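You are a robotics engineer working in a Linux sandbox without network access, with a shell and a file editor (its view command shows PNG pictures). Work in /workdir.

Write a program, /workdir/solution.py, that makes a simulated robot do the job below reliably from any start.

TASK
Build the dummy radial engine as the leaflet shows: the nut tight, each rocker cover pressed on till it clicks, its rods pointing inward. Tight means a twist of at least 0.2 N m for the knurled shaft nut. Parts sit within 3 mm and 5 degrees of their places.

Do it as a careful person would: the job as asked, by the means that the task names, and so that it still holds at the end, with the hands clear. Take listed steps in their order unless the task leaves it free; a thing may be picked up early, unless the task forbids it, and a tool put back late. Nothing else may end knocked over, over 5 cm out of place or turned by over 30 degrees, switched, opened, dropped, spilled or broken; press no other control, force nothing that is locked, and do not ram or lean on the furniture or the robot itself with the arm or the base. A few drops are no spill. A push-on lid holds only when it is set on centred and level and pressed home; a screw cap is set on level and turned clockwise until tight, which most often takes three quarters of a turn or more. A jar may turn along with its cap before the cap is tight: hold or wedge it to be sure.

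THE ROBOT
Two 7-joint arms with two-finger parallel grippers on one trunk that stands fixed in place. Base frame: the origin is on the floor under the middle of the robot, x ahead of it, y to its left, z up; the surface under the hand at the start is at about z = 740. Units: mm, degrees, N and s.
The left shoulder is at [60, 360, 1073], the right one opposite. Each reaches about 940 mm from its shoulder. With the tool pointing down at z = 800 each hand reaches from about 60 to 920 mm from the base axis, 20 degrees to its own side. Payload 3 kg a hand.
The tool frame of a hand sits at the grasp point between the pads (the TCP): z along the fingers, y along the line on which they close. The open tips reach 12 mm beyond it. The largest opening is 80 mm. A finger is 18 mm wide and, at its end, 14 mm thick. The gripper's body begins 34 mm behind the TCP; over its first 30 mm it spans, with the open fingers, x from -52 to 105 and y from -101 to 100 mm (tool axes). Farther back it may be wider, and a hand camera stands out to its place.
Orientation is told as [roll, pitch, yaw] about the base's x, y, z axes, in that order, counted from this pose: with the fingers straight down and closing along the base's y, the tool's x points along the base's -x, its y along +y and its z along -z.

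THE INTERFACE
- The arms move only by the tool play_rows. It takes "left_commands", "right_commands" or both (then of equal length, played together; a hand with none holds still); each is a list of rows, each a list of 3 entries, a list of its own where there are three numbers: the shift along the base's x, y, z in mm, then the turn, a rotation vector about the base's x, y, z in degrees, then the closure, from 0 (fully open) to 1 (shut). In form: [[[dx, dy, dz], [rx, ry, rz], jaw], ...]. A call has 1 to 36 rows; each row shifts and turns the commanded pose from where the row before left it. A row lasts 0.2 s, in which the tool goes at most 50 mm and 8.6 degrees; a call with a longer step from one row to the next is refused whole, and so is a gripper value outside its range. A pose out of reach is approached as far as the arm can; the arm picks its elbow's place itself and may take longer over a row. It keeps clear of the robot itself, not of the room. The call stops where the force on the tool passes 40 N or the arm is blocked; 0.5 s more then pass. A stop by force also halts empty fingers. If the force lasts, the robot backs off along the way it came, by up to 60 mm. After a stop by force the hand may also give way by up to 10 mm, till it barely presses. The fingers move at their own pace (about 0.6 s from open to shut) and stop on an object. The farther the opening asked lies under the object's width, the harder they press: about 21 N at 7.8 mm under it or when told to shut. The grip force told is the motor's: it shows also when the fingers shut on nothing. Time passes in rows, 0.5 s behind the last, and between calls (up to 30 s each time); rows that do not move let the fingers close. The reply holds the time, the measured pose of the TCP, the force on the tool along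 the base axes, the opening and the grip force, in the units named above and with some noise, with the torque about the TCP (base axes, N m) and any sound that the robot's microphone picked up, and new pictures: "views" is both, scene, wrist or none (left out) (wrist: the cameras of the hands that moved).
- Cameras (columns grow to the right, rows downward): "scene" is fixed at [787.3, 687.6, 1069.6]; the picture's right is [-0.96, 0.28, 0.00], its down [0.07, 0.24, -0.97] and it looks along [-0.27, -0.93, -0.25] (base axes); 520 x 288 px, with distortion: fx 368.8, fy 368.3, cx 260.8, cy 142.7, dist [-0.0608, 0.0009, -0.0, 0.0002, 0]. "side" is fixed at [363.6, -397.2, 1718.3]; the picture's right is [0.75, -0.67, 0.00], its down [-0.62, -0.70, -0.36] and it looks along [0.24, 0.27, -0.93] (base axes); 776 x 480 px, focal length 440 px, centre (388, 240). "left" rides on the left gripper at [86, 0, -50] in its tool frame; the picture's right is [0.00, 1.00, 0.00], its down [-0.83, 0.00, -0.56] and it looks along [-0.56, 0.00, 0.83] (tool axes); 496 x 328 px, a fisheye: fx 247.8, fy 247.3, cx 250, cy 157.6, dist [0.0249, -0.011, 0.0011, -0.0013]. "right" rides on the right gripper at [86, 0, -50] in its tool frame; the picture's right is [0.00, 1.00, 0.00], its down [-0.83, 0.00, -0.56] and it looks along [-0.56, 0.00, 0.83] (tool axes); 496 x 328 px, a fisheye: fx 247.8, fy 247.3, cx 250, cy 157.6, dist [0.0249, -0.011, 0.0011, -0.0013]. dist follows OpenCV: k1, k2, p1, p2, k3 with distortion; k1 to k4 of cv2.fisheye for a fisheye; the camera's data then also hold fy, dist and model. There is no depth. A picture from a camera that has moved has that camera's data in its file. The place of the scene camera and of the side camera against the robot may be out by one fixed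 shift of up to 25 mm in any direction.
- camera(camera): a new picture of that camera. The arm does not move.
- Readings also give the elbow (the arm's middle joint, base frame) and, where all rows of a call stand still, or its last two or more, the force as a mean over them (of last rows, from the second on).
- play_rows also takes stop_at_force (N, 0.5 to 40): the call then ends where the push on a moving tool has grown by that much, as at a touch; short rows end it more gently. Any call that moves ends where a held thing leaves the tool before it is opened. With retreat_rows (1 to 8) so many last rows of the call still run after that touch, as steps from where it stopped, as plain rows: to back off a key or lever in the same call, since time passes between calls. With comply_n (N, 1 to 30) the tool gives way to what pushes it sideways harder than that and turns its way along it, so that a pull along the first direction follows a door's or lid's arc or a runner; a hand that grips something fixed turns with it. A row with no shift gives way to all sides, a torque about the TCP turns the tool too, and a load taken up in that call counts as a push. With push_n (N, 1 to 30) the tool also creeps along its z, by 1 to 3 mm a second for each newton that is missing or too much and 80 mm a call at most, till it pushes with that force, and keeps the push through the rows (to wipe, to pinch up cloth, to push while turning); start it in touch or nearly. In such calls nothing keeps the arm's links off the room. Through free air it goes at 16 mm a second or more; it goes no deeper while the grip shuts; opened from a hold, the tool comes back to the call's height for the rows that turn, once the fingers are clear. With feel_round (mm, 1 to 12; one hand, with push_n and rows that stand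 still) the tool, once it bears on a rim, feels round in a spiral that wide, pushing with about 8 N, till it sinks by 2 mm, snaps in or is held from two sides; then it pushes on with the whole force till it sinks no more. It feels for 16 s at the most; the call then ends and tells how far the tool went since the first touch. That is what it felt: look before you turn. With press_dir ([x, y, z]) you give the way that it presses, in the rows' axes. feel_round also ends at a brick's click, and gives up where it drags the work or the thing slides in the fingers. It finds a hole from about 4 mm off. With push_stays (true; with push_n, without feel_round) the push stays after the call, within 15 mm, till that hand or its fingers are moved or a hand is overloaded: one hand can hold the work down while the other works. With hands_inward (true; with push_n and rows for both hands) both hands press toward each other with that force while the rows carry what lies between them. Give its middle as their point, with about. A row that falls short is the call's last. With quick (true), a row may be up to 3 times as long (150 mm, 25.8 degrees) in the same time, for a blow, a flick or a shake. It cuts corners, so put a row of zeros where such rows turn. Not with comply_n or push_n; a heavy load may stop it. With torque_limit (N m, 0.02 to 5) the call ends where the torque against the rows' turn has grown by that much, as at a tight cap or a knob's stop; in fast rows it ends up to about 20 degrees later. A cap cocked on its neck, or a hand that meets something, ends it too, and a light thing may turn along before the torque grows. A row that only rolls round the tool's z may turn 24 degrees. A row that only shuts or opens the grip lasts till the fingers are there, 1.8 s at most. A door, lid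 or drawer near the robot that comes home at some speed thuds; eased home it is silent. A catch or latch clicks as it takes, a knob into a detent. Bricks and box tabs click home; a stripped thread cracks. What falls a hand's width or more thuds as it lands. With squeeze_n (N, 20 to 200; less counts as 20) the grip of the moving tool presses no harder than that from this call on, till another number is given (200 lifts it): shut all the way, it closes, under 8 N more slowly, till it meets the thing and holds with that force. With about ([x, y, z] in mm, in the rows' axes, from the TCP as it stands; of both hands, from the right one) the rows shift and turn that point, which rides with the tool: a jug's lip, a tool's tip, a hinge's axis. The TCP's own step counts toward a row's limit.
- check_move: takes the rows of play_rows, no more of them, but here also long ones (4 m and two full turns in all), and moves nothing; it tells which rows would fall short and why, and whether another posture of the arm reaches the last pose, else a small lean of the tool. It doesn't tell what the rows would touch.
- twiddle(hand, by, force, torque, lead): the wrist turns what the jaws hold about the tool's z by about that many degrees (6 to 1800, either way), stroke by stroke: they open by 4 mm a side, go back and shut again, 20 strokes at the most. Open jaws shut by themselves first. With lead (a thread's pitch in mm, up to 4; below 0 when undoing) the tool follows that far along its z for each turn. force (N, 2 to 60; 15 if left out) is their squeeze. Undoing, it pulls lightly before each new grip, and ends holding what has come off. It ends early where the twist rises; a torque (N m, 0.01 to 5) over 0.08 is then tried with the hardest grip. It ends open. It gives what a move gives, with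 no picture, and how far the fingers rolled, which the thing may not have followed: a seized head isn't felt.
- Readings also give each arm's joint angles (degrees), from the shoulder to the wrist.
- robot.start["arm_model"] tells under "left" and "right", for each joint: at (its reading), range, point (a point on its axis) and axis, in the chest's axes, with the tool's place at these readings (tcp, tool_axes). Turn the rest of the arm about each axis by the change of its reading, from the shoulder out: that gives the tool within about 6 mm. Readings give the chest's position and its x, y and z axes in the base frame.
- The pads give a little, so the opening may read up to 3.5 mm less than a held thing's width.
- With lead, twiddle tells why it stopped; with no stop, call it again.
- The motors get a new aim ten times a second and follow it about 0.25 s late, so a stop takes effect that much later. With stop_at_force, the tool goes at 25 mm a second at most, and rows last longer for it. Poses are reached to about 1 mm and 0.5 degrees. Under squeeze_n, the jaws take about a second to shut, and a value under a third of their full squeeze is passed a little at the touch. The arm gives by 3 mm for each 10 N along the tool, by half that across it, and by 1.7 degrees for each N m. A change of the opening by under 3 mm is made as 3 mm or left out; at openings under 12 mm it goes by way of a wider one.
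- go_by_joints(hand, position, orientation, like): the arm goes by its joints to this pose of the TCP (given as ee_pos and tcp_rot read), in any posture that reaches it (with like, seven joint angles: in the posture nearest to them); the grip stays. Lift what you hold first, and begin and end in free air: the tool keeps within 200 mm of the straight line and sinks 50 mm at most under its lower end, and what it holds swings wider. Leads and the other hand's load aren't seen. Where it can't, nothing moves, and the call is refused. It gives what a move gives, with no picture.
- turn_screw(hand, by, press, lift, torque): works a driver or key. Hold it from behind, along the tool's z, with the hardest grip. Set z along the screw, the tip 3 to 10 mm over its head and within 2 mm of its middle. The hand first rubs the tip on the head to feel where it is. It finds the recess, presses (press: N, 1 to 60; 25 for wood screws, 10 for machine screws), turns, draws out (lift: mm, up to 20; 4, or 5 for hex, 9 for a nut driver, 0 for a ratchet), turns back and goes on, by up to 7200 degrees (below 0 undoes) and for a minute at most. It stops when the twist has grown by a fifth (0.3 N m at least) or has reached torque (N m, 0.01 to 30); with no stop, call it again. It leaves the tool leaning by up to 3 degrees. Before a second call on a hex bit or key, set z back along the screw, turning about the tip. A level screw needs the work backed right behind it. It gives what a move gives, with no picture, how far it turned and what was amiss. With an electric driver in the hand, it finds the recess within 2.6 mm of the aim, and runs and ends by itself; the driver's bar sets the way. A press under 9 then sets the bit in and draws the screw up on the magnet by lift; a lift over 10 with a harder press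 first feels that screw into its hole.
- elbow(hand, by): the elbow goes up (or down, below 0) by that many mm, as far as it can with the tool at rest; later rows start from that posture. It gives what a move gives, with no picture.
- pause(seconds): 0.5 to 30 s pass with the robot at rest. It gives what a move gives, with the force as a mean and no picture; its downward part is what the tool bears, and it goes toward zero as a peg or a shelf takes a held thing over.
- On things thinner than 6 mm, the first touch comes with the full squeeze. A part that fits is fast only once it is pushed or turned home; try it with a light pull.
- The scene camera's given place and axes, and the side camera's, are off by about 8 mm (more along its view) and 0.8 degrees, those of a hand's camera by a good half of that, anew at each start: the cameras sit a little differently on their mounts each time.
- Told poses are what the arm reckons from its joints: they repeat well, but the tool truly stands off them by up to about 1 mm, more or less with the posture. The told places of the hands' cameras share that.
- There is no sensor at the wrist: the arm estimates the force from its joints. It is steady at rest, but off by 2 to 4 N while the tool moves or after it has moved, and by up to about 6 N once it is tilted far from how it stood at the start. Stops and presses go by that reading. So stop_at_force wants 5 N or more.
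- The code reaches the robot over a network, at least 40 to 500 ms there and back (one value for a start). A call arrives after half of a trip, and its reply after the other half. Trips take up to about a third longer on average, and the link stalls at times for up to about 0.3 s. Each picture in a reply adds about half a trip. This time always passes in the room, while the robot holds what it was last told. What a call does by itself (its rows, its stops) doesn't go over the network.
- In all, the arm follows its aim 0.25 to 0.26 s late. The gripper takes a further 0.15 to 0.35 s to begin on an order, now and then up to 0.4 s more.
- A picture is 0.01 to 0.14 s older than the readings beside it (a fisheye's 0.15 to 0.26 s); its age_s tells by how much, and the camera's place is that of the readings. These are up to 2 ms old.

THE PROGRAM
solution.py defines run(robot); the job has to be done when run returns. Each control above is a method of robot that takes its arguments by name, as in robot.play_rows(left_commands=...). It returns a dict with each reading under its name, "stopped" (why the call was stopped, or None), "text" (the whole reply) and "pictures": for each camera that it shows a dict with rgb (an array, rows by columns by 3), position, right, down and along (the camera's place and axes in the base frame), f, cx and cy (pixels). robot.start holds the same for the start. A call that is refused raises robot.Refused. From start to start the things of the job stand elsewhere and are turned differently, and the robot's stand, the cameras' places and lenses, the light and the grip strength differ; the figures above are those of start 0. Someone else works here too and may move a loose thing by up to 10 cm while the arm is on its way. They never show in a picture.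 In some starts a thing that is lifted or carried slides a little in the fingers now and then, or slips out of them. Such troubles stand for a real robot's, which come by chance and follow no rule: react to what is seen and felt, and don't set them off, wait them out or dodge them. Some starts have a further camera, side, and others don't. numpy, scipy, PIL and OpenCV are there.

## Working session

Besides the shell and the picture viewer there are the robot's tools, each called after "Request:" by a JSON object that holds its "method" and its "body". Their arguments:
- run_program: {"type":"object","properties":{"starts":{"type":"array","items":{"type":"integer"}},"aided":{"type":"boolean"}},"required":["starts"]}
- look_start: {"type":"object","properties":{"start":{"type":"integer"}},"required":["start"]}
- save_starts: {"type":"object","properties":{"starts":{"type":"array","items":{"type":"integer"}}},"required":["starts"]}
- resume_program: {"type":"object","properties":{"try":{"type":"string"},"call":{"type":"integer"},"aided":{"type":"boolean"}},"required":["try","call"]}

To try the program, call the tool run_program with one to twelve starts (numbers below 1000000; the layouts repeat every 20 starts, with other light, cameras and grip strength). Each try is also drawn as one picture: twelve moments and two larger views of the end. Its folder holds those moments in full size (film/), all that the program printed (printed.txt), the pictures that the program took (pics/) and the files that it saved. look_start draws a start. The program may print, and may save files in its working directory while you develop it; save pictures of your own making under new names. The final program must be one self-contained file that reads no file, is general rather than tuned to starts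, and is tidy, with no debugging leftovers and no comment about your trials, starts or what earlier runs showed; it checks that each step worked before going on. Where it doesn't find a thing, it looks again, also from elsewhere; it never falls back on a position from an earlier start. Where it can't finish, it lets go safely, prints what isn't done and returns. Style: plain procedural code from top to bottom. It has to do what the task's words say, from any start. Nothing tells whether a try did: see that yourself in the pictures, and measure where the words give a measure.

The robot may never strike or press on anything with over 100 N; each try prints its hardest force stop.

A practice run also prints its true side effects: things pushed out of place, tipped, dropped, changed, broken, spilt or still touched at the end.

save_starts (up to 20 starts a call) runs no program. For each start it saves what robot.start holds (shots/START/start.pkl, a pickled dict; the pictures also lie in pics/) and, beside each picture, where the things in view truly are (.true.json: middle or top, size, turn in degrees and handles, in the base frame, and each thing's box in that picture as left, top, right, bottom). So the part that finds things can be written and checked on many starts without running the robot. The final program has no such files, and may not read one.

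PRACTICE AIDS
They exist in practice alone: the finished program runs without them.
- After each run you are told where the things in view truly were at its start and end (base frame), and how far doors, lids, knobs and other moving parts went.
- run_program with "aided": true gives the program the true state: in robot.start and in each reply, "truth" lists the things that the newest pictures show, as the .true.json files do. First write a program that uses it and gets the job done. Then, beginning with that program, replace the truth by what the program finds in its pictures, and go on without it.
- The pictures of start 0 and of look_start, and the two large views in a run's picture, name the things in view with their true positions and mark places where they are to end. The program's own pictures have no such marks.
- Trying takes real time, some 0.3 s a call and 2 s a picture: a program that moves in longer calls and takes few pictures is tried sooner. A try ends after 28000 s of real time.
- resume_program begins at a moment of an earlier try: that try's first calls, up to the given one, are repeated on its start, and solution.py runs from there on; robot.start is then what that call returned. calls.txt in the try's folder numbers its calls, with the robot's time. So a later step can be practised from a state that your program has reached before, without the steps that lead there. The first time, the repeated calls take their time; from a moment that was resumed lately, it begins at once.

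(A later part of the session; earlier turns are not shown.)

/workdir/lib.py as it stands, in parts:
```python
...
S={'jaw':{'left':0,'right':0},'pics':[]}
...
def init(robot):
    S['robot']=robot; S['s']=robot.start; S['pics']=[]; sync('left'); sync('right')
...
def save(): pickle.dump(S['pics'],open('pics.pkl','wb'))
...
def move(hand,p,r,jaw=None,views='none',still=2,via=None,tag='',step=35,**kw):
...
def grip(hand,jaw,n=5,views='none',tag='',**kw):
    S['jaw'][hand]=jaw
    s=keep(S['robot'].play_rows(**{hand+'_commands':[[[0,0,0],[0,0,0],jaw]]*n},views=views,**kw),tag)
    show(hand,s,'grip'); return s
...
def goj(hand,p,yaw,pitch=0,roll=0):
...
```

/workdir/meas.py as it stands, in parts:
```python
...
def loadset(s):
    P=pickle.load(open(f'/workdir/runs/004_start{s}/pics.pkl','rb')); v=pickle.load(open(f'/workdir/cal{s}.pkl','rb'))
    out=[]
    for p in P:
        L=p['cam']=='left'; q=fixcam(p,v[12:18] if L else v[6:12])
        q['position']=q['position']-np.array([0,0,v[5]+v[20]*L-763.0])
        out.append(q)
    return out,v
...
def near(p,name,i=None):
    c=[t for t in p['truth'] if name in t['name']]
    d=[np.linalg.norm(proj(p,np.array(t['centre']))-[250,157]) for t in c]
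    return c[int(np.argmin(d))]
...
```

```bash
cd /workdir; cat > vis.py <<'E'
import cv2
import numpy as np
from scipy.optimize import least_squares
from scipy.spatial import ConvexHull
from scipy.spatial.transform import Rotation

TOOL_DOWN = np.diag([-1.0, 1.0, -1.0])


def pose(x=0.0, y=0.0, z=0.0, yaw=0.0, pitch=0.0, roll=0.0):
    m = np.eye(4)
    m[:3, :3] = Rotation.from_euler("xyz", [roll, pitch, yaw], degrees=True).as_matrix()
    m[:3, 3] = x, y, z
    return m


def nudge(step):
    m = np.eye(4)
    m[:3, :3] = cv2.Rodrigues(np.radians(np.asarray(step[3:], float)))[0]
    m[:3, 3] = step[:3]
    return m


def inv(m):
    return np.linalg.inv(m)


def apply(m, points):
    return np.asarray(points, float) @ m[:3, :3].T + m[:3, 3]


def yaw_of(m):
    return np.degrees(np.arctan2(m[1, 0], m[0, 0]))


def wrap(angle, period=360.0):
    return (angle + period / 2) % period - period / 2


def box(x0, x1, y0, y1, z0, z1):
    return np.array([[x, y, z] for x in (x0, x1) for y in (y0, y1) for z in (z0, z1)], float)


def lathe(profile, x=0.0, y=0.0):
    n = int(np.clip(2 * max(r for r, _ in profile), 12, 64))
    a = np.arange(n) * 2 * np.pi / n
    grow = 2 / (1 + np.cos(np.pi / n))
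    return np.vstack([np.c_[x + grow * r * np.cos(a), y + grow * r * np.sin(a), np.full(n, z)] for r, z in profile])


def arch(x0, x1, half, z0, z1, z2, flat):
    a = np.linspace(0, np.pi / 2, 6)
    side = [(half, z0)] + list(zip(flat + (half - flat) * np.cos(a), z1 + (z2 - z1) * np.sin(a)))
    return np.array([[x, s * y, z] for x in (x0, x1) for s in (-1, 1) for y, z in side])


def rounded(points, radius):
    a = np.radians(np.arange(0, 360, 30))
    ball = [[np.cos(b) * np.cos(c), np.cos(b) * np.sin(c), np.sin(b)] for b in a[[0, 1, 2, 3, 9, 10, 11]] for c in a]
    return (np.asarray(points, float)[:, None] + radius * np.array(ball)).reshape(-1, 3)


def shape(*pieces):
    """Edge samples of a part made of convex pieces, each given as (corner points, weight)."""
    rows, solids = [], []
    for index, (points, weight) in enumerate(pieces):
        points = np.unique(np.round(points, 6), axis=0)
        hull = ConvexHull(points)
        faces = hull.equations
        solids.append(np.unique(np.round(faces, 4), axis=0))
        for i, (corners, neighbours) in enumerate(zip(hull.simplices, hull.neighbors)):
            for k, j in enumerate(neighbours):
                if weight and j > i and faces[i, :3] @ faces[j, :3] < 0.9999:
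                    a, b = points[np.delete(corners, k)]
                    length = np.linalg.norm(b - a)
                    count = int(length / 2.5) + 1
                    for s in (np.arange(count) + 0.5) / count:
                        rows.append(np.r_[a + s * (b - a), (b - a) / length, faces[i, :3], faces[j, :3], weight * length / count, index])
    rows = np.array(rows)
    return dict(point=rows[:, :3], tangent=rows[:, 3:6], left=rows[:, 6:9], right=rows[:, 9:12], weight=rows[:, 12],
                owner=rows[:, 13], solids=solids)


def outline(part, eye):
    ray = eye - part["point"]
    ray /= np.linalg.norm(ray, axis=1, keepdims=True)
    left, right = (part["left"] * ray).sum(1) > 0, (part["right"] * ray).sum(1) > 0
    sharp = (part["left"] * part["right"]).sum(1) < 0.6
    keep = np.flatnonzero((left != right) | (left & right & sharp))
    for index, faces in enumerate(part["solids"]):
        gap = (part["point"][keep] + 0.3 * ray[keep]) @ faces[:, :3].T + faces[:, 3]
        rate = ray[keep] @ faces[:, :3].T
        reach = -gap / np.where(np.abs(rate) < 1e-9, 1e-9, rate)
        enter = np.where(rate <= -1e-9, reach, 0).max(1, initial=0)
        leave = np.where(rate > -1e-9, reach, np.inf).min(1)
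        keep = keep[(enter >= leave) | (part["owner"][keep] == index)]
    return keep


def project(view, points):
    c = (np.asarray(points, float) - view["camera"][:3, 3]) @ view["camera"][:3, :3]
    r = np.maximum(np.hypot(c[..., 0], c[..., 1]), 1e-9)
    t = np.arctan2(r, c[..., 2])
    k = view["dist"]
    t2 = np.minimum(t * t, 3.0)
    scale = t * (1 + t2 * (k[0] + t2 * (k[1] + t2 * (k[2] + t2 * k[3])))) / r
    return view["centre"] + view["focal"] * c[..., :2] * scale[..., None]


def sample(image, uv):
    flat = np.asarray(uv, np.float32).reshape(-1, 2)
    padded = np.zeros((-(-len(flat) // 1024) * 1024, 2), np.float32)
    padded[:len(flat)] = flat
    out = cv2.remap(image, padded.reshape(-1, 1024, 2), None, cv2.INTER_LINEAR)
    return out.reshape(len(padded), -1)[:len(flat)].reshape(uv.shape[:-1] + image.shape[2:])


def prepare(view):
    tone = np.log(cv2.GaussianBlur(view["rgb"].astype(np.float32), (0, 0), 0.7) + 25)
    grey = tone.mean(2, keepdims=True)
    view["tone"] = tone = grey + 2 * (tone - grey)
    gx = cv2.Sobel(tone, cv2.CV_32F, 1, 0, scale=1 / 8)
    gy = cv2.Sobel(tone, cv2.CV_32F, 0, 1, scale=1 / 8)
    xx, xy, yy = (gx * gx).sum(2), (gx * gy).sum(2), (gy * gy).sum(2)
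    view["grain"] = np.dstack([xx - yy, 2 * xy]) / (xx + yy + 0.08 ** 2)[..., None]
    view["free"] = np.ones(xx.shape, np.float32)
    return view


def seen_edges(view, part, place):
    keep = outline(part, apply(inv(place), view["camera"][:3, 3]))
    points = part["point"][keep]
    uv = project(view, apply(place, points))
    along = (project(view, apply(place, points + 0.05 * part["tangent"][keep])) - uv) / 0.05
    size = np.maximum(np.linalg.norm(along, axis=1), 1e-6)
    weight = part["weight"][keep] * size
    free = sample(view["free"], uv) > 0.9
    shown = weight[free].sum() / weight.sum()
    return points[free], uv[free], (along[:, ::-1] * [-1, 1] / size[:, None])[free], weight[free], shown


def pixel_rates(view, place, points, uv):
    return np.stack([(project(view, apply(place @ nudge(0.01 * e), points)) - uv) / 0.01 for e in np.eye(6)], -1)


def search(views, part, place, span, step=0.8):
    """Tries a grid of poses, span (mm, degrees) to either side, for the best agreement of edge directions."""
    reach = np.abs(part["point"][:, :2]).max()
    pace = np.r_[[step] * 3, [np.degrees(step / reach) * 1.5] * 3]
    axes = [np.arange(-np.ceil(s / p), np.ceil(s / p) + 1) * p for s, p in zip(span, pace)]
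    grid = np.stack(np.meshgrid(*axes, indexing="ij"), -1).reshape(-1, 6).astype(np.float32)
    score, total = np.zeros(len(grid)), 1e-9
    for view in views:
        points, uv, normal, weight, _ = seen_edges(view, part, place)
        if len(points) < 6:
            continue
        rates = pixel_rates(view, place, points, uv).astype(np.float32)
        twice = np.c_[normal[:, 0] ** 2 - normal[:, 1] ** 2, 2 * normal[:, 0] * normal[:, 1]] * weight[:, None]
        moved = uv.astype(np.float32) + (grid @ rates.reshape(-1, 6).T).reshape(len(grid), -1, 2)
        score += sample(view["grain"], moved).reshape(len(grid), -1) @ twice.ravel()
        total += weight.sum()
    best = score.argmax()
    return place @ nudge(grid[best]), score[best] / total


def edge_offsets(view, uv, normal, width):
    s = np.arange(-width - 0.75, width + 0.8, 0.25)
    profile = sample(view["tone"], uv[:, None] + s[:, None] * normal[:, None])
    slope = np.linalg.norm(profile[:, 4:] - profile[:, :-4], axis=-1)
    before, here, after = slope[:, :-2], slope[:, 1:-1], slope[:, 2:]
    s = s[3:-3]
    merit = np.where((here >= before) & (here > after) & (here > 0.035), np.sqrt(here) / (1 + (s / width) ** 2), 0)
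    k = merit.argmax(1)
    i = np.arange(len(k))
    shift = (before - after)[i, k] / np.minimum(2 * (before - 2 * here + after)[i, k], -1e-9)
    return s[k] + 0.25 * np.clip(shift, -1, 1), np.where(merit[i, k] > 0, here[i, k] / (here[i, k] + 0.1), 0)


def refine(views, part, place, slack):
    """Pulls the model's edges onto the picture's; slack is the expected error on each of the six axes."""
    slack = np.asarray(slack, float)
    moved = np.zeros(6)
    for width in (2.5, 2.0, 1.5, 1.5, 1.5):
        lhs, rhs = np.eye(6), -moved / np.maximum(slack, 1e-9)
        agree = total = 1e-9
        for view in views:
            points, uv, normal, weight, _ = seen_edges(view, part, place)
            if len(points) < 6:
                continue
            offset, strength = edge_offsets(view, uv, normal, width)
            rates = np.einsum("nk,nkj->nj", normal, pixel_rates(view, place, points, uv)) * slack
            trust = weight * strength / (1 + (offset / (0.4 * width)) ** 2)
            lhs += rates.T @ (rates * trust[:, None])
            rhs += rates.T @ (offset * trust)
            agree += weight @ (np.minimum(2 * strength, 1) * (np.abs(offset) < 0.9))
            total += weight.sum()
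        step = np.linalg.solve(lhs, rhs) * slack
        place, moved = place @ nudge(step), moved + step
    return place, agree / total if total > 1 else 0.0


FIN_X = -48.2 + 3.8 * np.arange(15)
CYLINDER = shape(
    (arch(-49, 9, 10.9, 0, 10, 19, 3), 1), (box(-56.8, -49, -8.8, 8.8, 0.5, 7.3), 2),
    (box(-6.7, 6.7, -8.7, 8.7, 19, 23.8), 4), (box(-2.4, 2.4, -2.5, 2.5, 23.8, 29.9), 3),
    *[(arch(x - 0.95, x + 0.95, *((14, 2, 12, 21.7, 3) if i < 10 else (16, 2, 12, 23.2, 4))), 0.15) for i, x in enumerate(FIN_X)])
COVER = shape(
    (rounded(box(-6, 6, -13, 13, 2, 10), 2), 1), *[(lathe([(1.55, 12), (1.55, 12.7)], 0, y), 3) for y in (-8, 8)],
    *[(rounded([[-8, 9.3 * s, 2.5], [-43.5, 5.2 * s, 2.5]], 1.35), 0.4) for s in (-1, 1)])
CRANKCASE = shape((lathe([(37, 0), (37, 9), (33, 14)]), 1), (lathe([(20, 14), (20, 27), (19, 28)]), 1), (lathe([(4.15, 28), (4.15, 28.05)]), 6))
HOUSING = shape((lathe([(22, 0), (22, 4), (21, 10), (18.5, 16.5), (15.8, 21), (13.1, 24)]), 1), (lathe([(4.15, 24), (4.15, 24.05)]), 4))
RING = shape((lathe([(29.5, 0), (29.5, 8), (28.6, 9)]), 1), (lathe([(20.45, 9), (20.45, 9.05)]), 2))
NUT = shape((lathe([(13.3, 0), (13.3, 13), (12.5, 14)]), 1), (lathe([(4.15, 14), (4.15, 14.05)]), 3))
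E
cat > dev.py <<'E'
import numpy as np, cv2, pickle
import vis
from vis import *
def asview(p):
    c=np.eye(4); c[:3,:3]=np.array([p['right'],p['down'],p['along']]).T; c[:3,3]=p['position']
    return prepare(dict(rgb=p['rgb'],camera=c,dist=p['dist'],centre=np.array([p['cx'],p['cy']]),focal=np.array([p['f'],p['fy']])))
def draw(view,part,place,size=300,half=None,text=''):
    pts,uv,n,w,_=seen_edges(view,part,place)
    if len(uv)<2: return np.zeros((size,size,3),np.uint8)
    c=(uv.max(0)+uv.min(0))/2; h=half or (uv.max(0)-uv.min(0)).max()/2+8; s=size/2/h
    M=np.array([[-s,0,size/2+s*c[0]],[0,-s,size/2+s*c[1]]])
    im=cv2.warpAffine((255*(view['rgb'][:,:,::-1]/255.)**0.7).astype(np.uint8),M,(size,size),flags=cv2.INTER_CUBIC)
    off,st=edge_offsets(view,uv,n,1.5)
    for q,o,t in zip(uv@M[:,:2].T+M[:,2],off,st):
        cv2.circle(im,(int(q[0]*8),int(q[1]*8)),7,(0,255,255) if t>0 and abs(o)<.9 else (255,0,255),-1,cv2.LINE_AA,3)
    if text: cv2.putText(im,text,(2,13),0,0.45,(255,255,255),1)
    return im
def sheet(ims,out,cols=5):
    ims=list(ims)
    while len(ims)%cols: ims.append(np.zeros_like(ims[0]))
    cv2.imwrite(out,np.vstack([np.hstack(ims[i:i+cols]) for i in range(0,len(ims),cols)]))
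E
cat > tmp1.py <<'E'
from meas import loadset,near
from dev import *
import time
rng=np.random.default_rng(0); ims=[]
for s in (19,6,4):
  P,v=loadset(s)
  for tag,name,part,off in(('cyl','cyl',CYLINDER,25.4),('cover','cover',COVER,18.5),('crankcase front','crank',CRANKCASE,0),('gear housing','gear',HOUSING,0),('ring','ring',RING,0),('nut',None,NUT,0)):
    if (s,tag) in((4,'cyl'),(6,'ring'),(6,'nut')): continue
    V=[p for p in P if p['tag']==tag]
    if name: t=near(V[1],name); T=pose(*t['centre'][:2],740,t['yaw'])@pose(off)
    else: T=pose(*{19:(633.8,-279),4:(657.8,-415)}[s],740)
    ro=off>0
    views=[asview(p) for p in V]
    T,q=refine(views,part,T,[2,2,0,0,0,3*ro]); print(s,tag,'all',round(q,2))
    out=[]
    for i,vw in enumerate(views):
        t0=time.time()
        G=T@pose(*rng.uniform(-4,4,2),0,rng.uniform(-6,6)*ro)
        G,sc=search([vw],part,G,[6,6,0,0,0,8*ro]); G,q=refine([vw],part,G,[2,2,0,0,0,3*ro])
        D=inv(T)@G; out.append([*D[:2,3],yaw_of(D),sc,q,time.time()-t0])
        if s==19 and (i in(0,1,3,5,7,8,9) if tag=='cyl' else i in (0,3,6) if tag=='cover' else i in (0,2)): ims.append(draw(vw,part,G,380))
    np.set_printoptions(linewidth=200,suppress=True,precision=2); print(np.array(out).T[[0,1,2,3,4] if ro else [0,1,3,4]],out[-1][-1])
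sheet(ims,'v/m1.png',4)
E
python3 tmp1.py
```

```text
19 cyl all 0.7
[[-0.29  0.05 -0.04 -0.07  0.19 -0.21  0.38  0.26  0.11  1.14 -0.01 -0.11 -0.14]
 [ 0.    0.03  0.01  0.23  0.12  0.73  0.18 -0.25 -0.05 -0.17  0.04  0.07 -0.06]
 [-0.02  0.06  0.19 -0.03  0.03  0.56 -0.58 -0.43 -0.08  0.03 -0.34  0.02 -0.03]
 [ 0.59  0.61  0.63  0.56  0.71  0.53  0.58  0.62  0.7   0.43  0.56  0.55  0.66]
 [ 0.79  0.79  0.72  0.72  0.88  0.72  0.6   0.71  0.86  0.72  0.85  0.85  0.77]] 0.06004762649536133
19 cover all 0.9
[[ 0.01  0.04  0.27  0.12  0.11 -0.22 -0.18 -0.04  0.27]
 [-0.14 -0.03 -0.2   0.23  0.56 -0.12 -0.11  0.16  0.41]
 [-0.11 -0.22  0.01  0.33  0.13  0.51  0.05  0.29  0.07]
 [ 0.86  0.91  0.84  0.89  0.8   0.82  0.86  0.86  0.82]
 [ 0.89  0.95  0.92  0.95  0.92  0.95  0.96  0.96  0.99]] 0.011648893356323242
19 crankcase front all 0.78
[[ 0.1   0.23 -0.04 -0.45  0.7 ]
 [-0.02 -0.02 -0.02 -0.25 -0.  ]
 [ 0.75  0.7   0.72  0.77  0.66]
 [ 0.91  0.77  0.89  0.87  0.71]] 0.007878780364990234
19 gear housing all 0.83
[[-0.11 -0.03  0.    0.42 -0.47]
 [-0.09 -0.24  0.25  0.33  0.1 ]
 [ 0.83  0.86  0.87  0.85  0.87]
 [ 0.88  0.89  0.97  0.77  0.82]] 0.005327701568603516
19 ring all 0.8
[[ 0.14 -0.78 -0.14  0.54  0.54]
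 [-0.09 -0.36  0.23  0.19  0.24]
 [ 0.93  0.94  0.95  0.93  0.96]
 [ 0.93  0.99  0.96  0.94  0.92]] 0.006813526153564453
19 nut all 0.85
[[ 0.21 -0.16 -0.12  0.71  0.63]
 [-0.1   0.08  0.14 -0.43 -0.23]
 [ 0.82  0.91  0.82  0.79  0.82]
 [ 0.92  0.87  0.87  0.86  0.76]] 0.0038628578186035156
6 cyl all 0.72
[[-0.14  0.06 -0.35 -0.14  0.21  0.1   0.16  0.03 -0.59  0.85 -0.22 -0.07 -0.02]
 [ 0.25 -0.16  0.25  0.19 -0.42  1.1   0.14  0.   -0.03  0.52 -0.13  0.2   0.14]
 [-0.04 -0.19  0.2   0.25  0.04  0.53  0.12  0.71 -0.13  0.22 -0.11  0.23 -0.13]
 [ 0.64  0.74  0.63  0.62  0.72  0.53  0.59  0.63  0.68  0.42  0.56  0.6   0.69]
 [ 0.78  0.8   0.84  0.69  0.84  0.82  0.74  0.68  0.82  0.73  0.87  0.93  0.82]] 0.05810999870300293
6 cover all 0.8
[[-0.22  0.03  0.15  0.34  0.04 -0.23 -0.32 -0.14  0.16]
 [-0.08 -0.55 -0.    0.08  0.45  0.03 -0.19  0.4   0.27]
 [-0.38 -0.49 -0.12  0.26  0.11  0.23  0.11  0.04 -0.02]
 [ 0.87  0.92  0.84  0.88  0.8   0.83  0.81  0.87  0.83]
 [ 0.84  0.8   0.86  0.88  0.93  0.89  0.93  0.97  0.86]] 0.012207984924316406
6 crankcase front all 0.86
[[-0.06 -0.17  0.25  0.21 -0.02]
 [-0.01  0.19 -0.28 -0.01  0.25]
 [ 0.78  0.75  0.74  0.83  0.7 ]
 [ 0.91  0.87  0.89  0.9   0.86]] 0.00819253921508789
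6 gear housing all 0.91
[[-0.15  0.05  0.1  -0.2   0.11]
 [-0.01  0.1  -0.07  0.02 -0.1 ]
 [ 0.88  0.9   0.9   0.9   0.9 ]
 [ 0.94  0.98  0.92  0.87  0.94]] 0.005285024642944336
4 cover all 0.72
[[ 0.4   0.12  0.11 -0.21 -0.64 -0.05  0.08 -0.19 -0.51]
 [ 0.38  0.31  0.15  0.07  1.79 -0.34 -0.13 -0.34  0.53]
 [-0.33 -0.08  0.13  0.23  0.6  -0.05 -0.13  0.47 -0.08]
 [ 0.83  0.87  0.85  0.85  0.8   0.84  0.83  0.85  0.81]
 [ 0.89  0.91  0.87  0.86  0.89  0.91  0.86  0.97  0.94]] 0.011638164520263672
4 crankcase front all 0.74
[[-0.32  1.11  0.1  -0.1  -0.1 ]
 [-0.02  0.36 -0.06  0.49 -0.25]
 [ 0.85  0.79  0.78  0.87  0.81]
 [ 0.95  0.89  0.89  0.96  0.85]] 0.007765054702758789
4 gear housing all 0.86
[[-0.47  0.09  0.04  0.31 -0.15]
 [ 0.22 -0.27 -0.01  0.93  0.11]
 [ 0.93  0.91  0.91  0.91  0.92]
 [ 0.91  0.93  0.95  0.82  0.93]] 0.005099296569824219
4 ring all 0.85
[[-0.05  0.04 -0.05  0.33  0.23]
 [-0.13  0.04  0.29 -0.28 -0.34]
 [ 0.93  0.95  0.94  0.91  0.94]
 [ 0.84  0.95  0.88  0.87  0.88]] 0.006968975067138672
4 nut all 0.86
[[ 0.02 -0.02 -0.1   0.27  0.7 ]
 [-0.1  -0.    0.16 -0.18  0.05]
 [ 0.8   0.93  0.82  0.69  0.8 ]
 [ 0.85  0.92  0.87  0.76  0.75]] 0.004073619842529297
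```

View /workdir/v/m1.png

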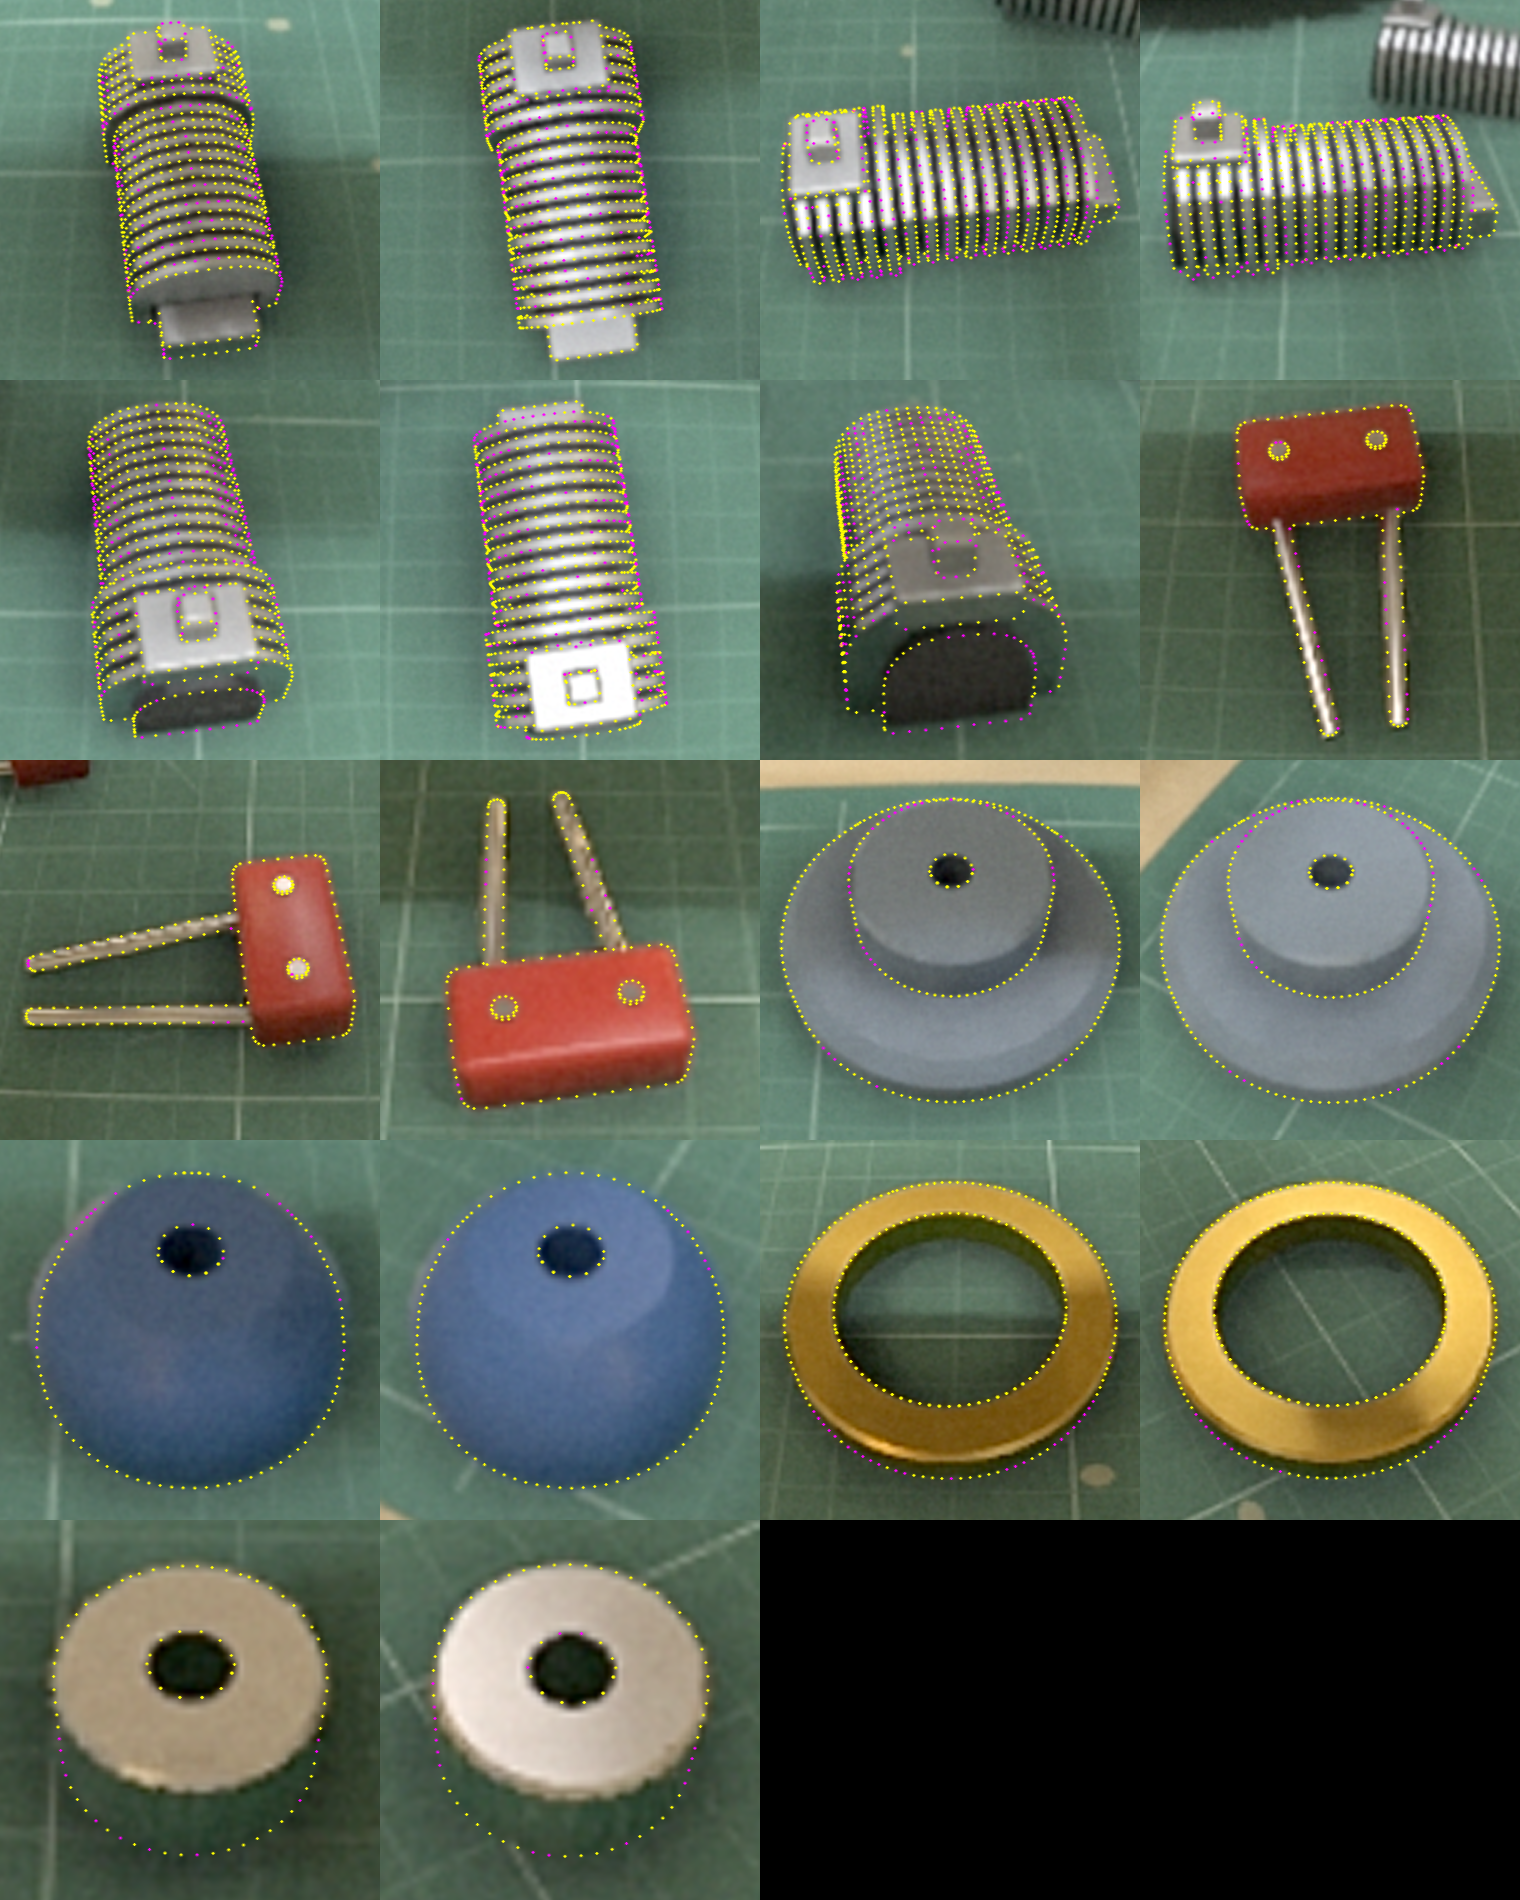

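```bash
cd /workdir
python3 - <<'E'
import re
s=open('vis.py').read()
s=s.replace('''    tone = np.log(cv2.GaussianBlur(view["rgb"].astype(np.float32), (0, 0), 0.7) + 25)
    grey = tone.mean(2, keepdims=True)
    view["tone"] = tone = grey + 2 * (tone - grey)
''','''    view["soft"] = cv2.GaussianBlur(view["rgb"].astype(np.float32), (0, 0), 0.7) + 25
    tone = vivid(np.log(view["soft"]))
''')
s=s.replace('''def prepare(view):''','''def vivid(colours):
    return 2 * colours - colours.mean(-1, keepdims=True)


def prepare(view):''')
s=s.replace('''    profile = sample(view["tone"], uv[:, None] + s[:, None] * normal[:, None])
''','''    profile = sample(view["soft"], uv[:, None] + s[:, None] * normal[:, None])
    profile = vivid(profile / np.maximum(profile.mean(1, keepdims=True), 1))
''')
s=s.replace('lathe([(29.5, 0), (29.5, 8), (28.6, 9)])','lathe([(29.2, 0), (29.2, 8.7)])').replace('(lathe([(20.45, 9), (20.45, 9.05)]), 2)','(lathe([(20.45, 9), (20.45, 9.05)]), 2)')
s=s.replace('lathe([(13.3, 0), (13.3, 13), (12.5, 14)])','lathe([(13.2, 0), (13.2, 13.4)])')
s=s.replace('lathe([(20, 14), (20, 27), (19, 28)])','lathe([(20, 14), (20, 27.3)])')
s+='''

TABLE = 740.0
DECK = 20.0
SLOT = 360 / 7
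STUD_RADIUS = 87.0
PEGS = np.array([apply(pose(yaw=k * SLOT), [r, 0, DECK + 3]) for k in range(7) for r in (52, 80)])


def rays(view, uv):
    xy = (np.asarray(uv, float) - view["centre"]) / view["focal"]
    bent = np.maximum(np.linalg.norm(xy, axis=-1, keepdims=True), 1e-9)
    k, t = view["dist"], bent
    for _ in range(5):
        t = bent / (1 + t * t * (k[0] + t * t * (k[1] + t * t * (k[2] + t * t * k[3]))))
    return np.concatenate([xy * np.sin(t) / bent, np.cos(t)], -1) @ view["camera"][:3, :3].T


def on_level(view, uv, z):
    d, eye = rays(view, uv), view["camera"][:3, 3]
    return eye + d * (z - eye[2]) / np.minimum(d[..., 2:], -1e-3)


def dark_spots(view):
    """Centres of small dark patches in plain bright surroundings: pegs and bores."""
    level = view["rgb"][..., :2].astype(np.float32).mean(2)
    disc = cv2.getStructuringElement(cv2.MORPH_ELLIPSE, (21, 21))
    depth = 1 - level / np.maximum(cv2.morphologyEx(cv2.GaussianBlur(level, (0, 0), 1.0), cv2.MORPH_CLOSE, disc), 1)
    count, labels, stats, _ = cv2.connectedComponentsWithStats((depth > 0.35).astype(np.uint8))
    spots = []
    for i in range(1, count):
        x, y, w, h, area = stats[i]
        if area < 5 or max(w, h) > 24 or area < 0.5 * w * h or min(x, y) < 4 or x + w + 4 > level.shape[1] or y + h + 4 > level.shape[0]:
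            continue
        window = np.s_[y - 4:y + h + 4, x - 4:x + w + 4]
        away = cv2.distanceTransform((labels[window] != i).astype(np.uint8), cv2.DIST_L2, 3)
        around = level[window][(away > 2.2) & (away < 3.6)]
        if around.min() < 0.65 * np.median(around) or view["free"][window].min() < 1:
            continue
        share = np.clip(2 * depth[window] / np.percentile(depth[window][away == 0], 70) - 0.5, 0, 1) * (away < 1.5)
        rows, columns = np.mgrid[window]
        spots.append([(share * columns).sum() / share.sum(), (share * rows).sum() / share.sum()])
    return np.array(spots).reshape(-1, 2)


def plate_by_pegs(view, least=6):
    """The plate's pose that explains most dark spots as pegs, and the (peg, pixel) pairs."""
    spots = dark_spots(view)
    at = on_level(view, spots, TABLE + PEGS[0, 2])[:, :2]
    apart = np.linalg.norm(at[:, None] - at, axis=-1)
    best = None, [], []
    for i, j in zip(*np.nonzero(np.abs(apart - 28) < 3)):
        way = (at[j] - at[i]) / apart[i, j]
        place = pose(*((at[i] + at[j]) / 2 - 66 * way), TABLE, np.degrees(np.arctan2(way[1], way[0])))
        for gate in (9, 4, 3):
            gaps = np.linalg.norm(apply(place, PEGS)[:, None, :2] - at, axis=-1)
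            pegs = np.flatnonzero(gaps.min(1) < gate)
            if len(pegs) < 2:
                break
            hits = gaps.argmin(1)[pegs]
            a, b = PEGS[pegs, :2] @ [1, 1j], at[hits] @ [1, 1j]
            turn = np.angle(np.vdot(a - a.mean(), b - b.mean()))
            centre = b.mean() - a.mean() * np.exp(1j * turn)
            place = pose(centre.real, centre.imag, TABLE, np.degrees(turn))
        if len(pegs) >= max(least, len(best[1]) + 1):
            best = place, PEGS[pegs], spots[hits]
    return best
'''
open('vis.py','w').write(s)
E
python3 tmp1.py | head -24
cat > ph.py <<'E'
import sys; sys.path.insert(0,'/workdir')
import lib
from lib import S, goj, keep, show
from dev import *
from vis import *
np.set_printoptions(linewidth=200,suppress=True,precision=2)
FIX={'left':np.eye(4),'right':np.eye(4)}
DOWN=np.diag([-1.,1,-1,1])
def tcp(h,s=None):
    s=s or S['s']; r=s[h+'_tcp_rot']; return pose(*s[h+'_ee_pos'],r[2],r[1],r[0])
def look(h,tag=''):
    s=keep(S['robot'].play_rows(**{h+'_commands':[[[0,0,0],[0,0,0],S['jaw'][h]]]},views='wrist'),tag)
    v=asview(s['pictures'][h]); v['told']=v['camera']; v['camera']=v['told']@FIX[h]; v['tcp']=tcp(h); return v
def vec(T): return np.r_[T[:3,3],Rotation.from_matrix(T[:3,:3]).as_rotvec(degrees=True)]
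def go(h,T):
    e=Rotation.from_matrix(T[:3,:3]).as_euler('xyz',degrees=True); y=e[2]
    y=wrap(y+90)-90 if h=='left' else wrap(y-75)+75
    return goj(h,T[:3,3],y,e[1],e[0])
def mv(h,T,jaw=None,**kw):
    return lib.move(h,T[:3,3],Rotation.from_matrix(T[:3,:3]),jaw,**kw)
def cmd(h):
    T=np.eye(4); T[:3,3]=S['cmd'+h][0]; T[:3,:3]=S['cmd'+h][1].as_matrix(); return T
def servo(h,T,n=3,tol=0.25):
    C=T.copy()
    for i in range(n):
        mv(h,C,still=2); E=inv(tcp(h))@T; e=vec(E); print('   err',e)
        if np.abs(e[:2]).max()<tol and np.abs(e[3:]).max()<0.35: break
        C=C@E
    return C
def calib(h,c):
    data=[]
    for yaw,d in ((0,120),(-60,70),(-120,120),(-180,70),(-90,90)) if h=='left' else ((0,120),(60,70),(120,120),(180,70),(90,90)):
        T=pose(c[0],c[1],760+d+25,yaw)@pose(20)
        if go(h,T) is None: continue
        v=look(h,'calib'); p,P,uv=plate_by_pegs(v)
        if p is not None: data.append((v,p,P,uv))
    p0=data[0][1]
    data=[(v,P@pose(yaw=round((yaw_of(p)-yaw_of(p0))/SLOT)*SLOT)[:3,:3].T,uv) for v,p,P,uv in data]
    f=lambda x:np.concatenate([(project(dict(v,camera=v['told']@nudge(x[:6])),apply(p0@pose(x[6],x[7],0,x[8]),P))-uv).ravel() for v,P,uv in data])
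    o=least_squares(f,np.zeros(9),loss='soft_l1',f_scale=0.5); FIX[h]=nudge(o.x[:6]); p=p0@pose(o.x[6],o.x[7],0,o.x[8])
    print('calib',o.x,'rms',np.sqrt((o.fun**2).mean()),len(o.fun)//2,vec(p)); return p
def plate6(v,prev):
    p,P,uv=plate_by_pegs(v,3)
    if p is None: print('no plate'); return prev
    k=round((yaw_of(p)-yaw_of(prev))/SLOT)*SLOT
    o=least_squares(lambda x:np.r_[(project(v,apply(p@nudge(x),P))-uv).ravel()/0.2,x/[5,5,1,.15,.15,5]],np.zeros(6))
    p=p@nudge(o.x)@pose(yaw=-k); print('plate',len(P),vec(inv(prev)@p),'res',np.abs(o.fun[:-6]).mean()*.2); return p
def truth(name):
    return [pose(*t['centre'][:2],740,t['yaw']) for t in S['s']['truth'] if name in t['name']]
E
cat > solution.py <<'E'
import sys; sys.path.insert(0,'/workdir')
from ph import *
def run(robot):
    sys.stdout=open('log.txt','w',buffering=1); lib.init(robot); h='left'; ims=[]
    cyl=truth('cyl'); c=truth('backplate')[0][:3,3]
    go('right',pose(400,-330,1000))
    plate=calib(h,c)
    slots=sorted(range(7),key=lambda k:abs(wrap(yaw_of(plate)+k*SLOT-60)))
    for n,k in enumerate(slots[:3]):
        C=cyl[n]@pose(25); G=pose(-21,0,17,180)
        go(h,C@G@pose(35,0,75)); lib.grip(h,0.45,n=1)
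        v=look(h,'pick'); C,sc=search([v],CYLINDER,C,[5,5,0,0,0,5]); C,q=refine([v],CYLINDER,C,[2,2,0,0,0,3]); print('cyl',vec(C),sc,q); ims.append(draw(v,CYLINDER,C))
        mv(h,C@G@pose(0,0,35)); servo(h,C@G); lib.grip(h,1.0,n=1); lib.grip(h,1.0,n=2)
        v=look(h,'held'); H0=inv(v['tcp'])@C; H,q=refine([v],CYLINDER,C,[2,2,2,0.5,2,1]); print('held0',vec(G@H0),vec(G@inv(v['tcp'])@H),q); ims.append(draw(v,CYLINDER,H))
        mv(h,C@G@pose(0,0,120)); goal=plate@pose(yaw=k*SLOT)@pose(STUD_RADIUS,0,DECK)
        go(h,goal@G@pose(0,0,100)); v=look(h,'high'); plate=plate6(v,plate)
        mv(h,goal@G@pose(0,0,30))
        v=look(h,'hover'); plate=plate6(v,plate); goal=plate@pose(yaw=k*SLOT)@pose(STUD_RADIUS,0,DECK)
        H,q=refine([v],CYLINDER,v['tcp']@H0,[2,2,2,0.5,2,1]); H=inv(v['tcp'])@H; print('held1',vec(G@H),q); ims.append(draw(v,CYLINDER,v['tcp']@H))
        T=goal@inv(H); print('target',vec(T))
        Cm=servo(h,pose(z=10)@T)
        for dz in (3,6,8,10,12):
            s=mv(h,pose(z=-dz)@Cm,stop_at_force=8); print('    off',vec(inv(T)@tcp(h)))
            if s['stopped']: break
        v=look(h,'down')
        lib.grip(h,0.5,n=3); mv(h,T@pose(0,0,40)); mv(h,T@pose(35,0,85))
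        v=look(h,'after'); p=plate6(v,plate); A,q=refine([v],CYLINDER,goal,[2,2,2,1,1,2]); print('placed',vec(inv(p@pose(yaw=k*SLOT))@A),q); ims.append(draw(v,CYLINDER,A))
        mv(h,T@pose(35,0,130))
    sheet(ims,'fit.png',4); lib.save()
E
```

```text
19 cyl all 0.74
[[-0.24 -0.   -0.05 -0.07  0.21 -0.14  0.24  0.13  0.14  0.85 -0.   -0.06 -0.12]
 [ 0.01 -0.18  0.01  0.26  0.08  0.75  0.16 -0.21 -0.07 -0.15  0.21  0.04 -0.06]
 [ 0.1  -0.14  0.13  0.25  0.12  0.42 -0.53 -0.2  -0.19  0.07 -0.09  0.01 -0.13]
 [ 0.6   0.62  0.63  0.56  0.7   0.53  0.59  0.62  0.7   0.43  0.57  0.55  0.66]
 [ 0.85  0.87  0.77  0.73  0.78  0.74  0.65  0.75  0.78  0.72  0.83  0.9   0.81]] 0.061711788177490234
19 cover all 0.89
[[ 0.06  0.03  0.08  0.05  0.06 -0.2  -0.17 -0.02  0.2 ]
 [-0.12 -0.01 -0.19  0.19  0.5  -0.16 -0.06  0.17  0.39]
 [-0.04 -0.19 -0.22  0.18  0.23  0.46  0.08  0.23 -0.01]
 [ 0.85  0.91  0.85  0.9   0.8   0.81  0.85  0.86  0.81]
 [ 0.84  0.87  0.83  0.98  0.86  0.99  0.99  0.97  0.99]] 0.012475967407226562
19 crankcase front all 0.86
[[-0.05  0.06  0.   -0.21  0.34]
 [-0.05 -0.01  0.03 -0.05 -0.04]
 [ 0.74  0.7   0.7   0.76  0.67]
 [ 0.92  0.77  0.88  0.95  0.82]] 0.009416818618774414
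19 gear housing all 0.95
[[-0.08  0.07 -0.05  0.26 -0.21]
 [ 0.03 -0.22  0.21  0.1   0.08]
 [ 0.84  0.86  0.86  0.86  0.87]
 [ 0.96  0.96  0.95  0.95  0.99]] 0.0058019161224365234
19 ring all 0.81
[[ 0.01 -0.81  0.02  0.35  0.44]
```

Request:
{"method": "run_program", "body": {"starts": [19], "aided": true}}

```text
start 19: the program ran to its end; ended at 148 s after 90 calls; force stops 0; side effects: none; picture: runs/008_start19/film.png
truly, at the start (base frame, mm): engine backplate middle [557.0, -86.0, 787.0], turned -84.0 degrees; finned cylinder middle [372.0, 25.0, 755.0], turned 4.0 degrees; finned cylinder middle [467.0, 69.0, 755.0], turned -19.0 degrees; finned cylinder middle [392.0, 135.0, 755.0], turned -4.0 degrees; finned cylinder middle [513.0, 131.0, 755.0], turned 7.0 degrees; finned cylinder middle [401.0, 197.0, 755.0], turned 8.0 degrees; finned cylinder middle [508.0, 237.0, 755.0], turned 27.0 degrees; finned cylinder middle [477.0, 307.0, 755.0], turned 1.0 degrees; crankcase front middle [635.0, 107.0, 754.0], turned 33.0 degrees; ignition ring middle [374.0, -94.0, 744.0], turned -55.0 degrees; gear housing middle [620.0, 266.0, 752.0], turned -169.0 degrees; rocker cover middle [402.0, -205.0, 746.0], turned -37.0 degrees; rocker cover middle [547.0, -237.0, 746.0], turned 5.0 degrees; rocker cover middle [361.0, -286.0, 746.0], turned 10.0 degrees; rocker cover middle [458.0, -275.0, 746.0], turned -32.0 degrees; rocker cover middle [412.0, -344.0, 746.0], turned 8.0 degrees
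truly, at the end (base frame, mm): engine backplate middle [557.0, -86.0, 787.0], turned -84.0 degrees; finned cylinder middle [607.0, -32.0, 779.0], turned 69.0 degrees; finned cylinder middle [629.0, -95.0, 779.0], turned 20.0 degrees; finned cylinder middle [527.0, -24.0, 780.0], turned 120.0 degrees; finned cylinder middle [513.0, 131.0, 755.0], turned 7.0 degrees; finned cylinder middle [401.0, 197.0, 755.0], turned 8.0 degrees; finned cylinder middle [508.0, 237.0, 755.0], turned 27.0 degrees; finned cylinder middle [477.0, 307.0, 755.0], turned 1.0 degrees; crankcase front middle [635.0, 107.0, 754.0], turned 33.0 degrees; ignition ring middle [374.0, -94.0, 744.0], turned -55.0 degrees; gear housing middle [620.0, 266.0, 752.0], turned -169.0 degrees; rocker cover middle [402.0, -205.0, 746.0], turned -37.0 degrees; rocker cover middle [547.0, -237.0, 746.0], turned 5.0 degrees; rocker cover middle [361.0, -286.0, 746.0], turned 10.0 degrees; rocker cover middle [458.0, -275.0, 746.0], turned -32.0 degrees; rocker cover middle [412.0, -344.0, 746.0], turned 8.0 degrees
```

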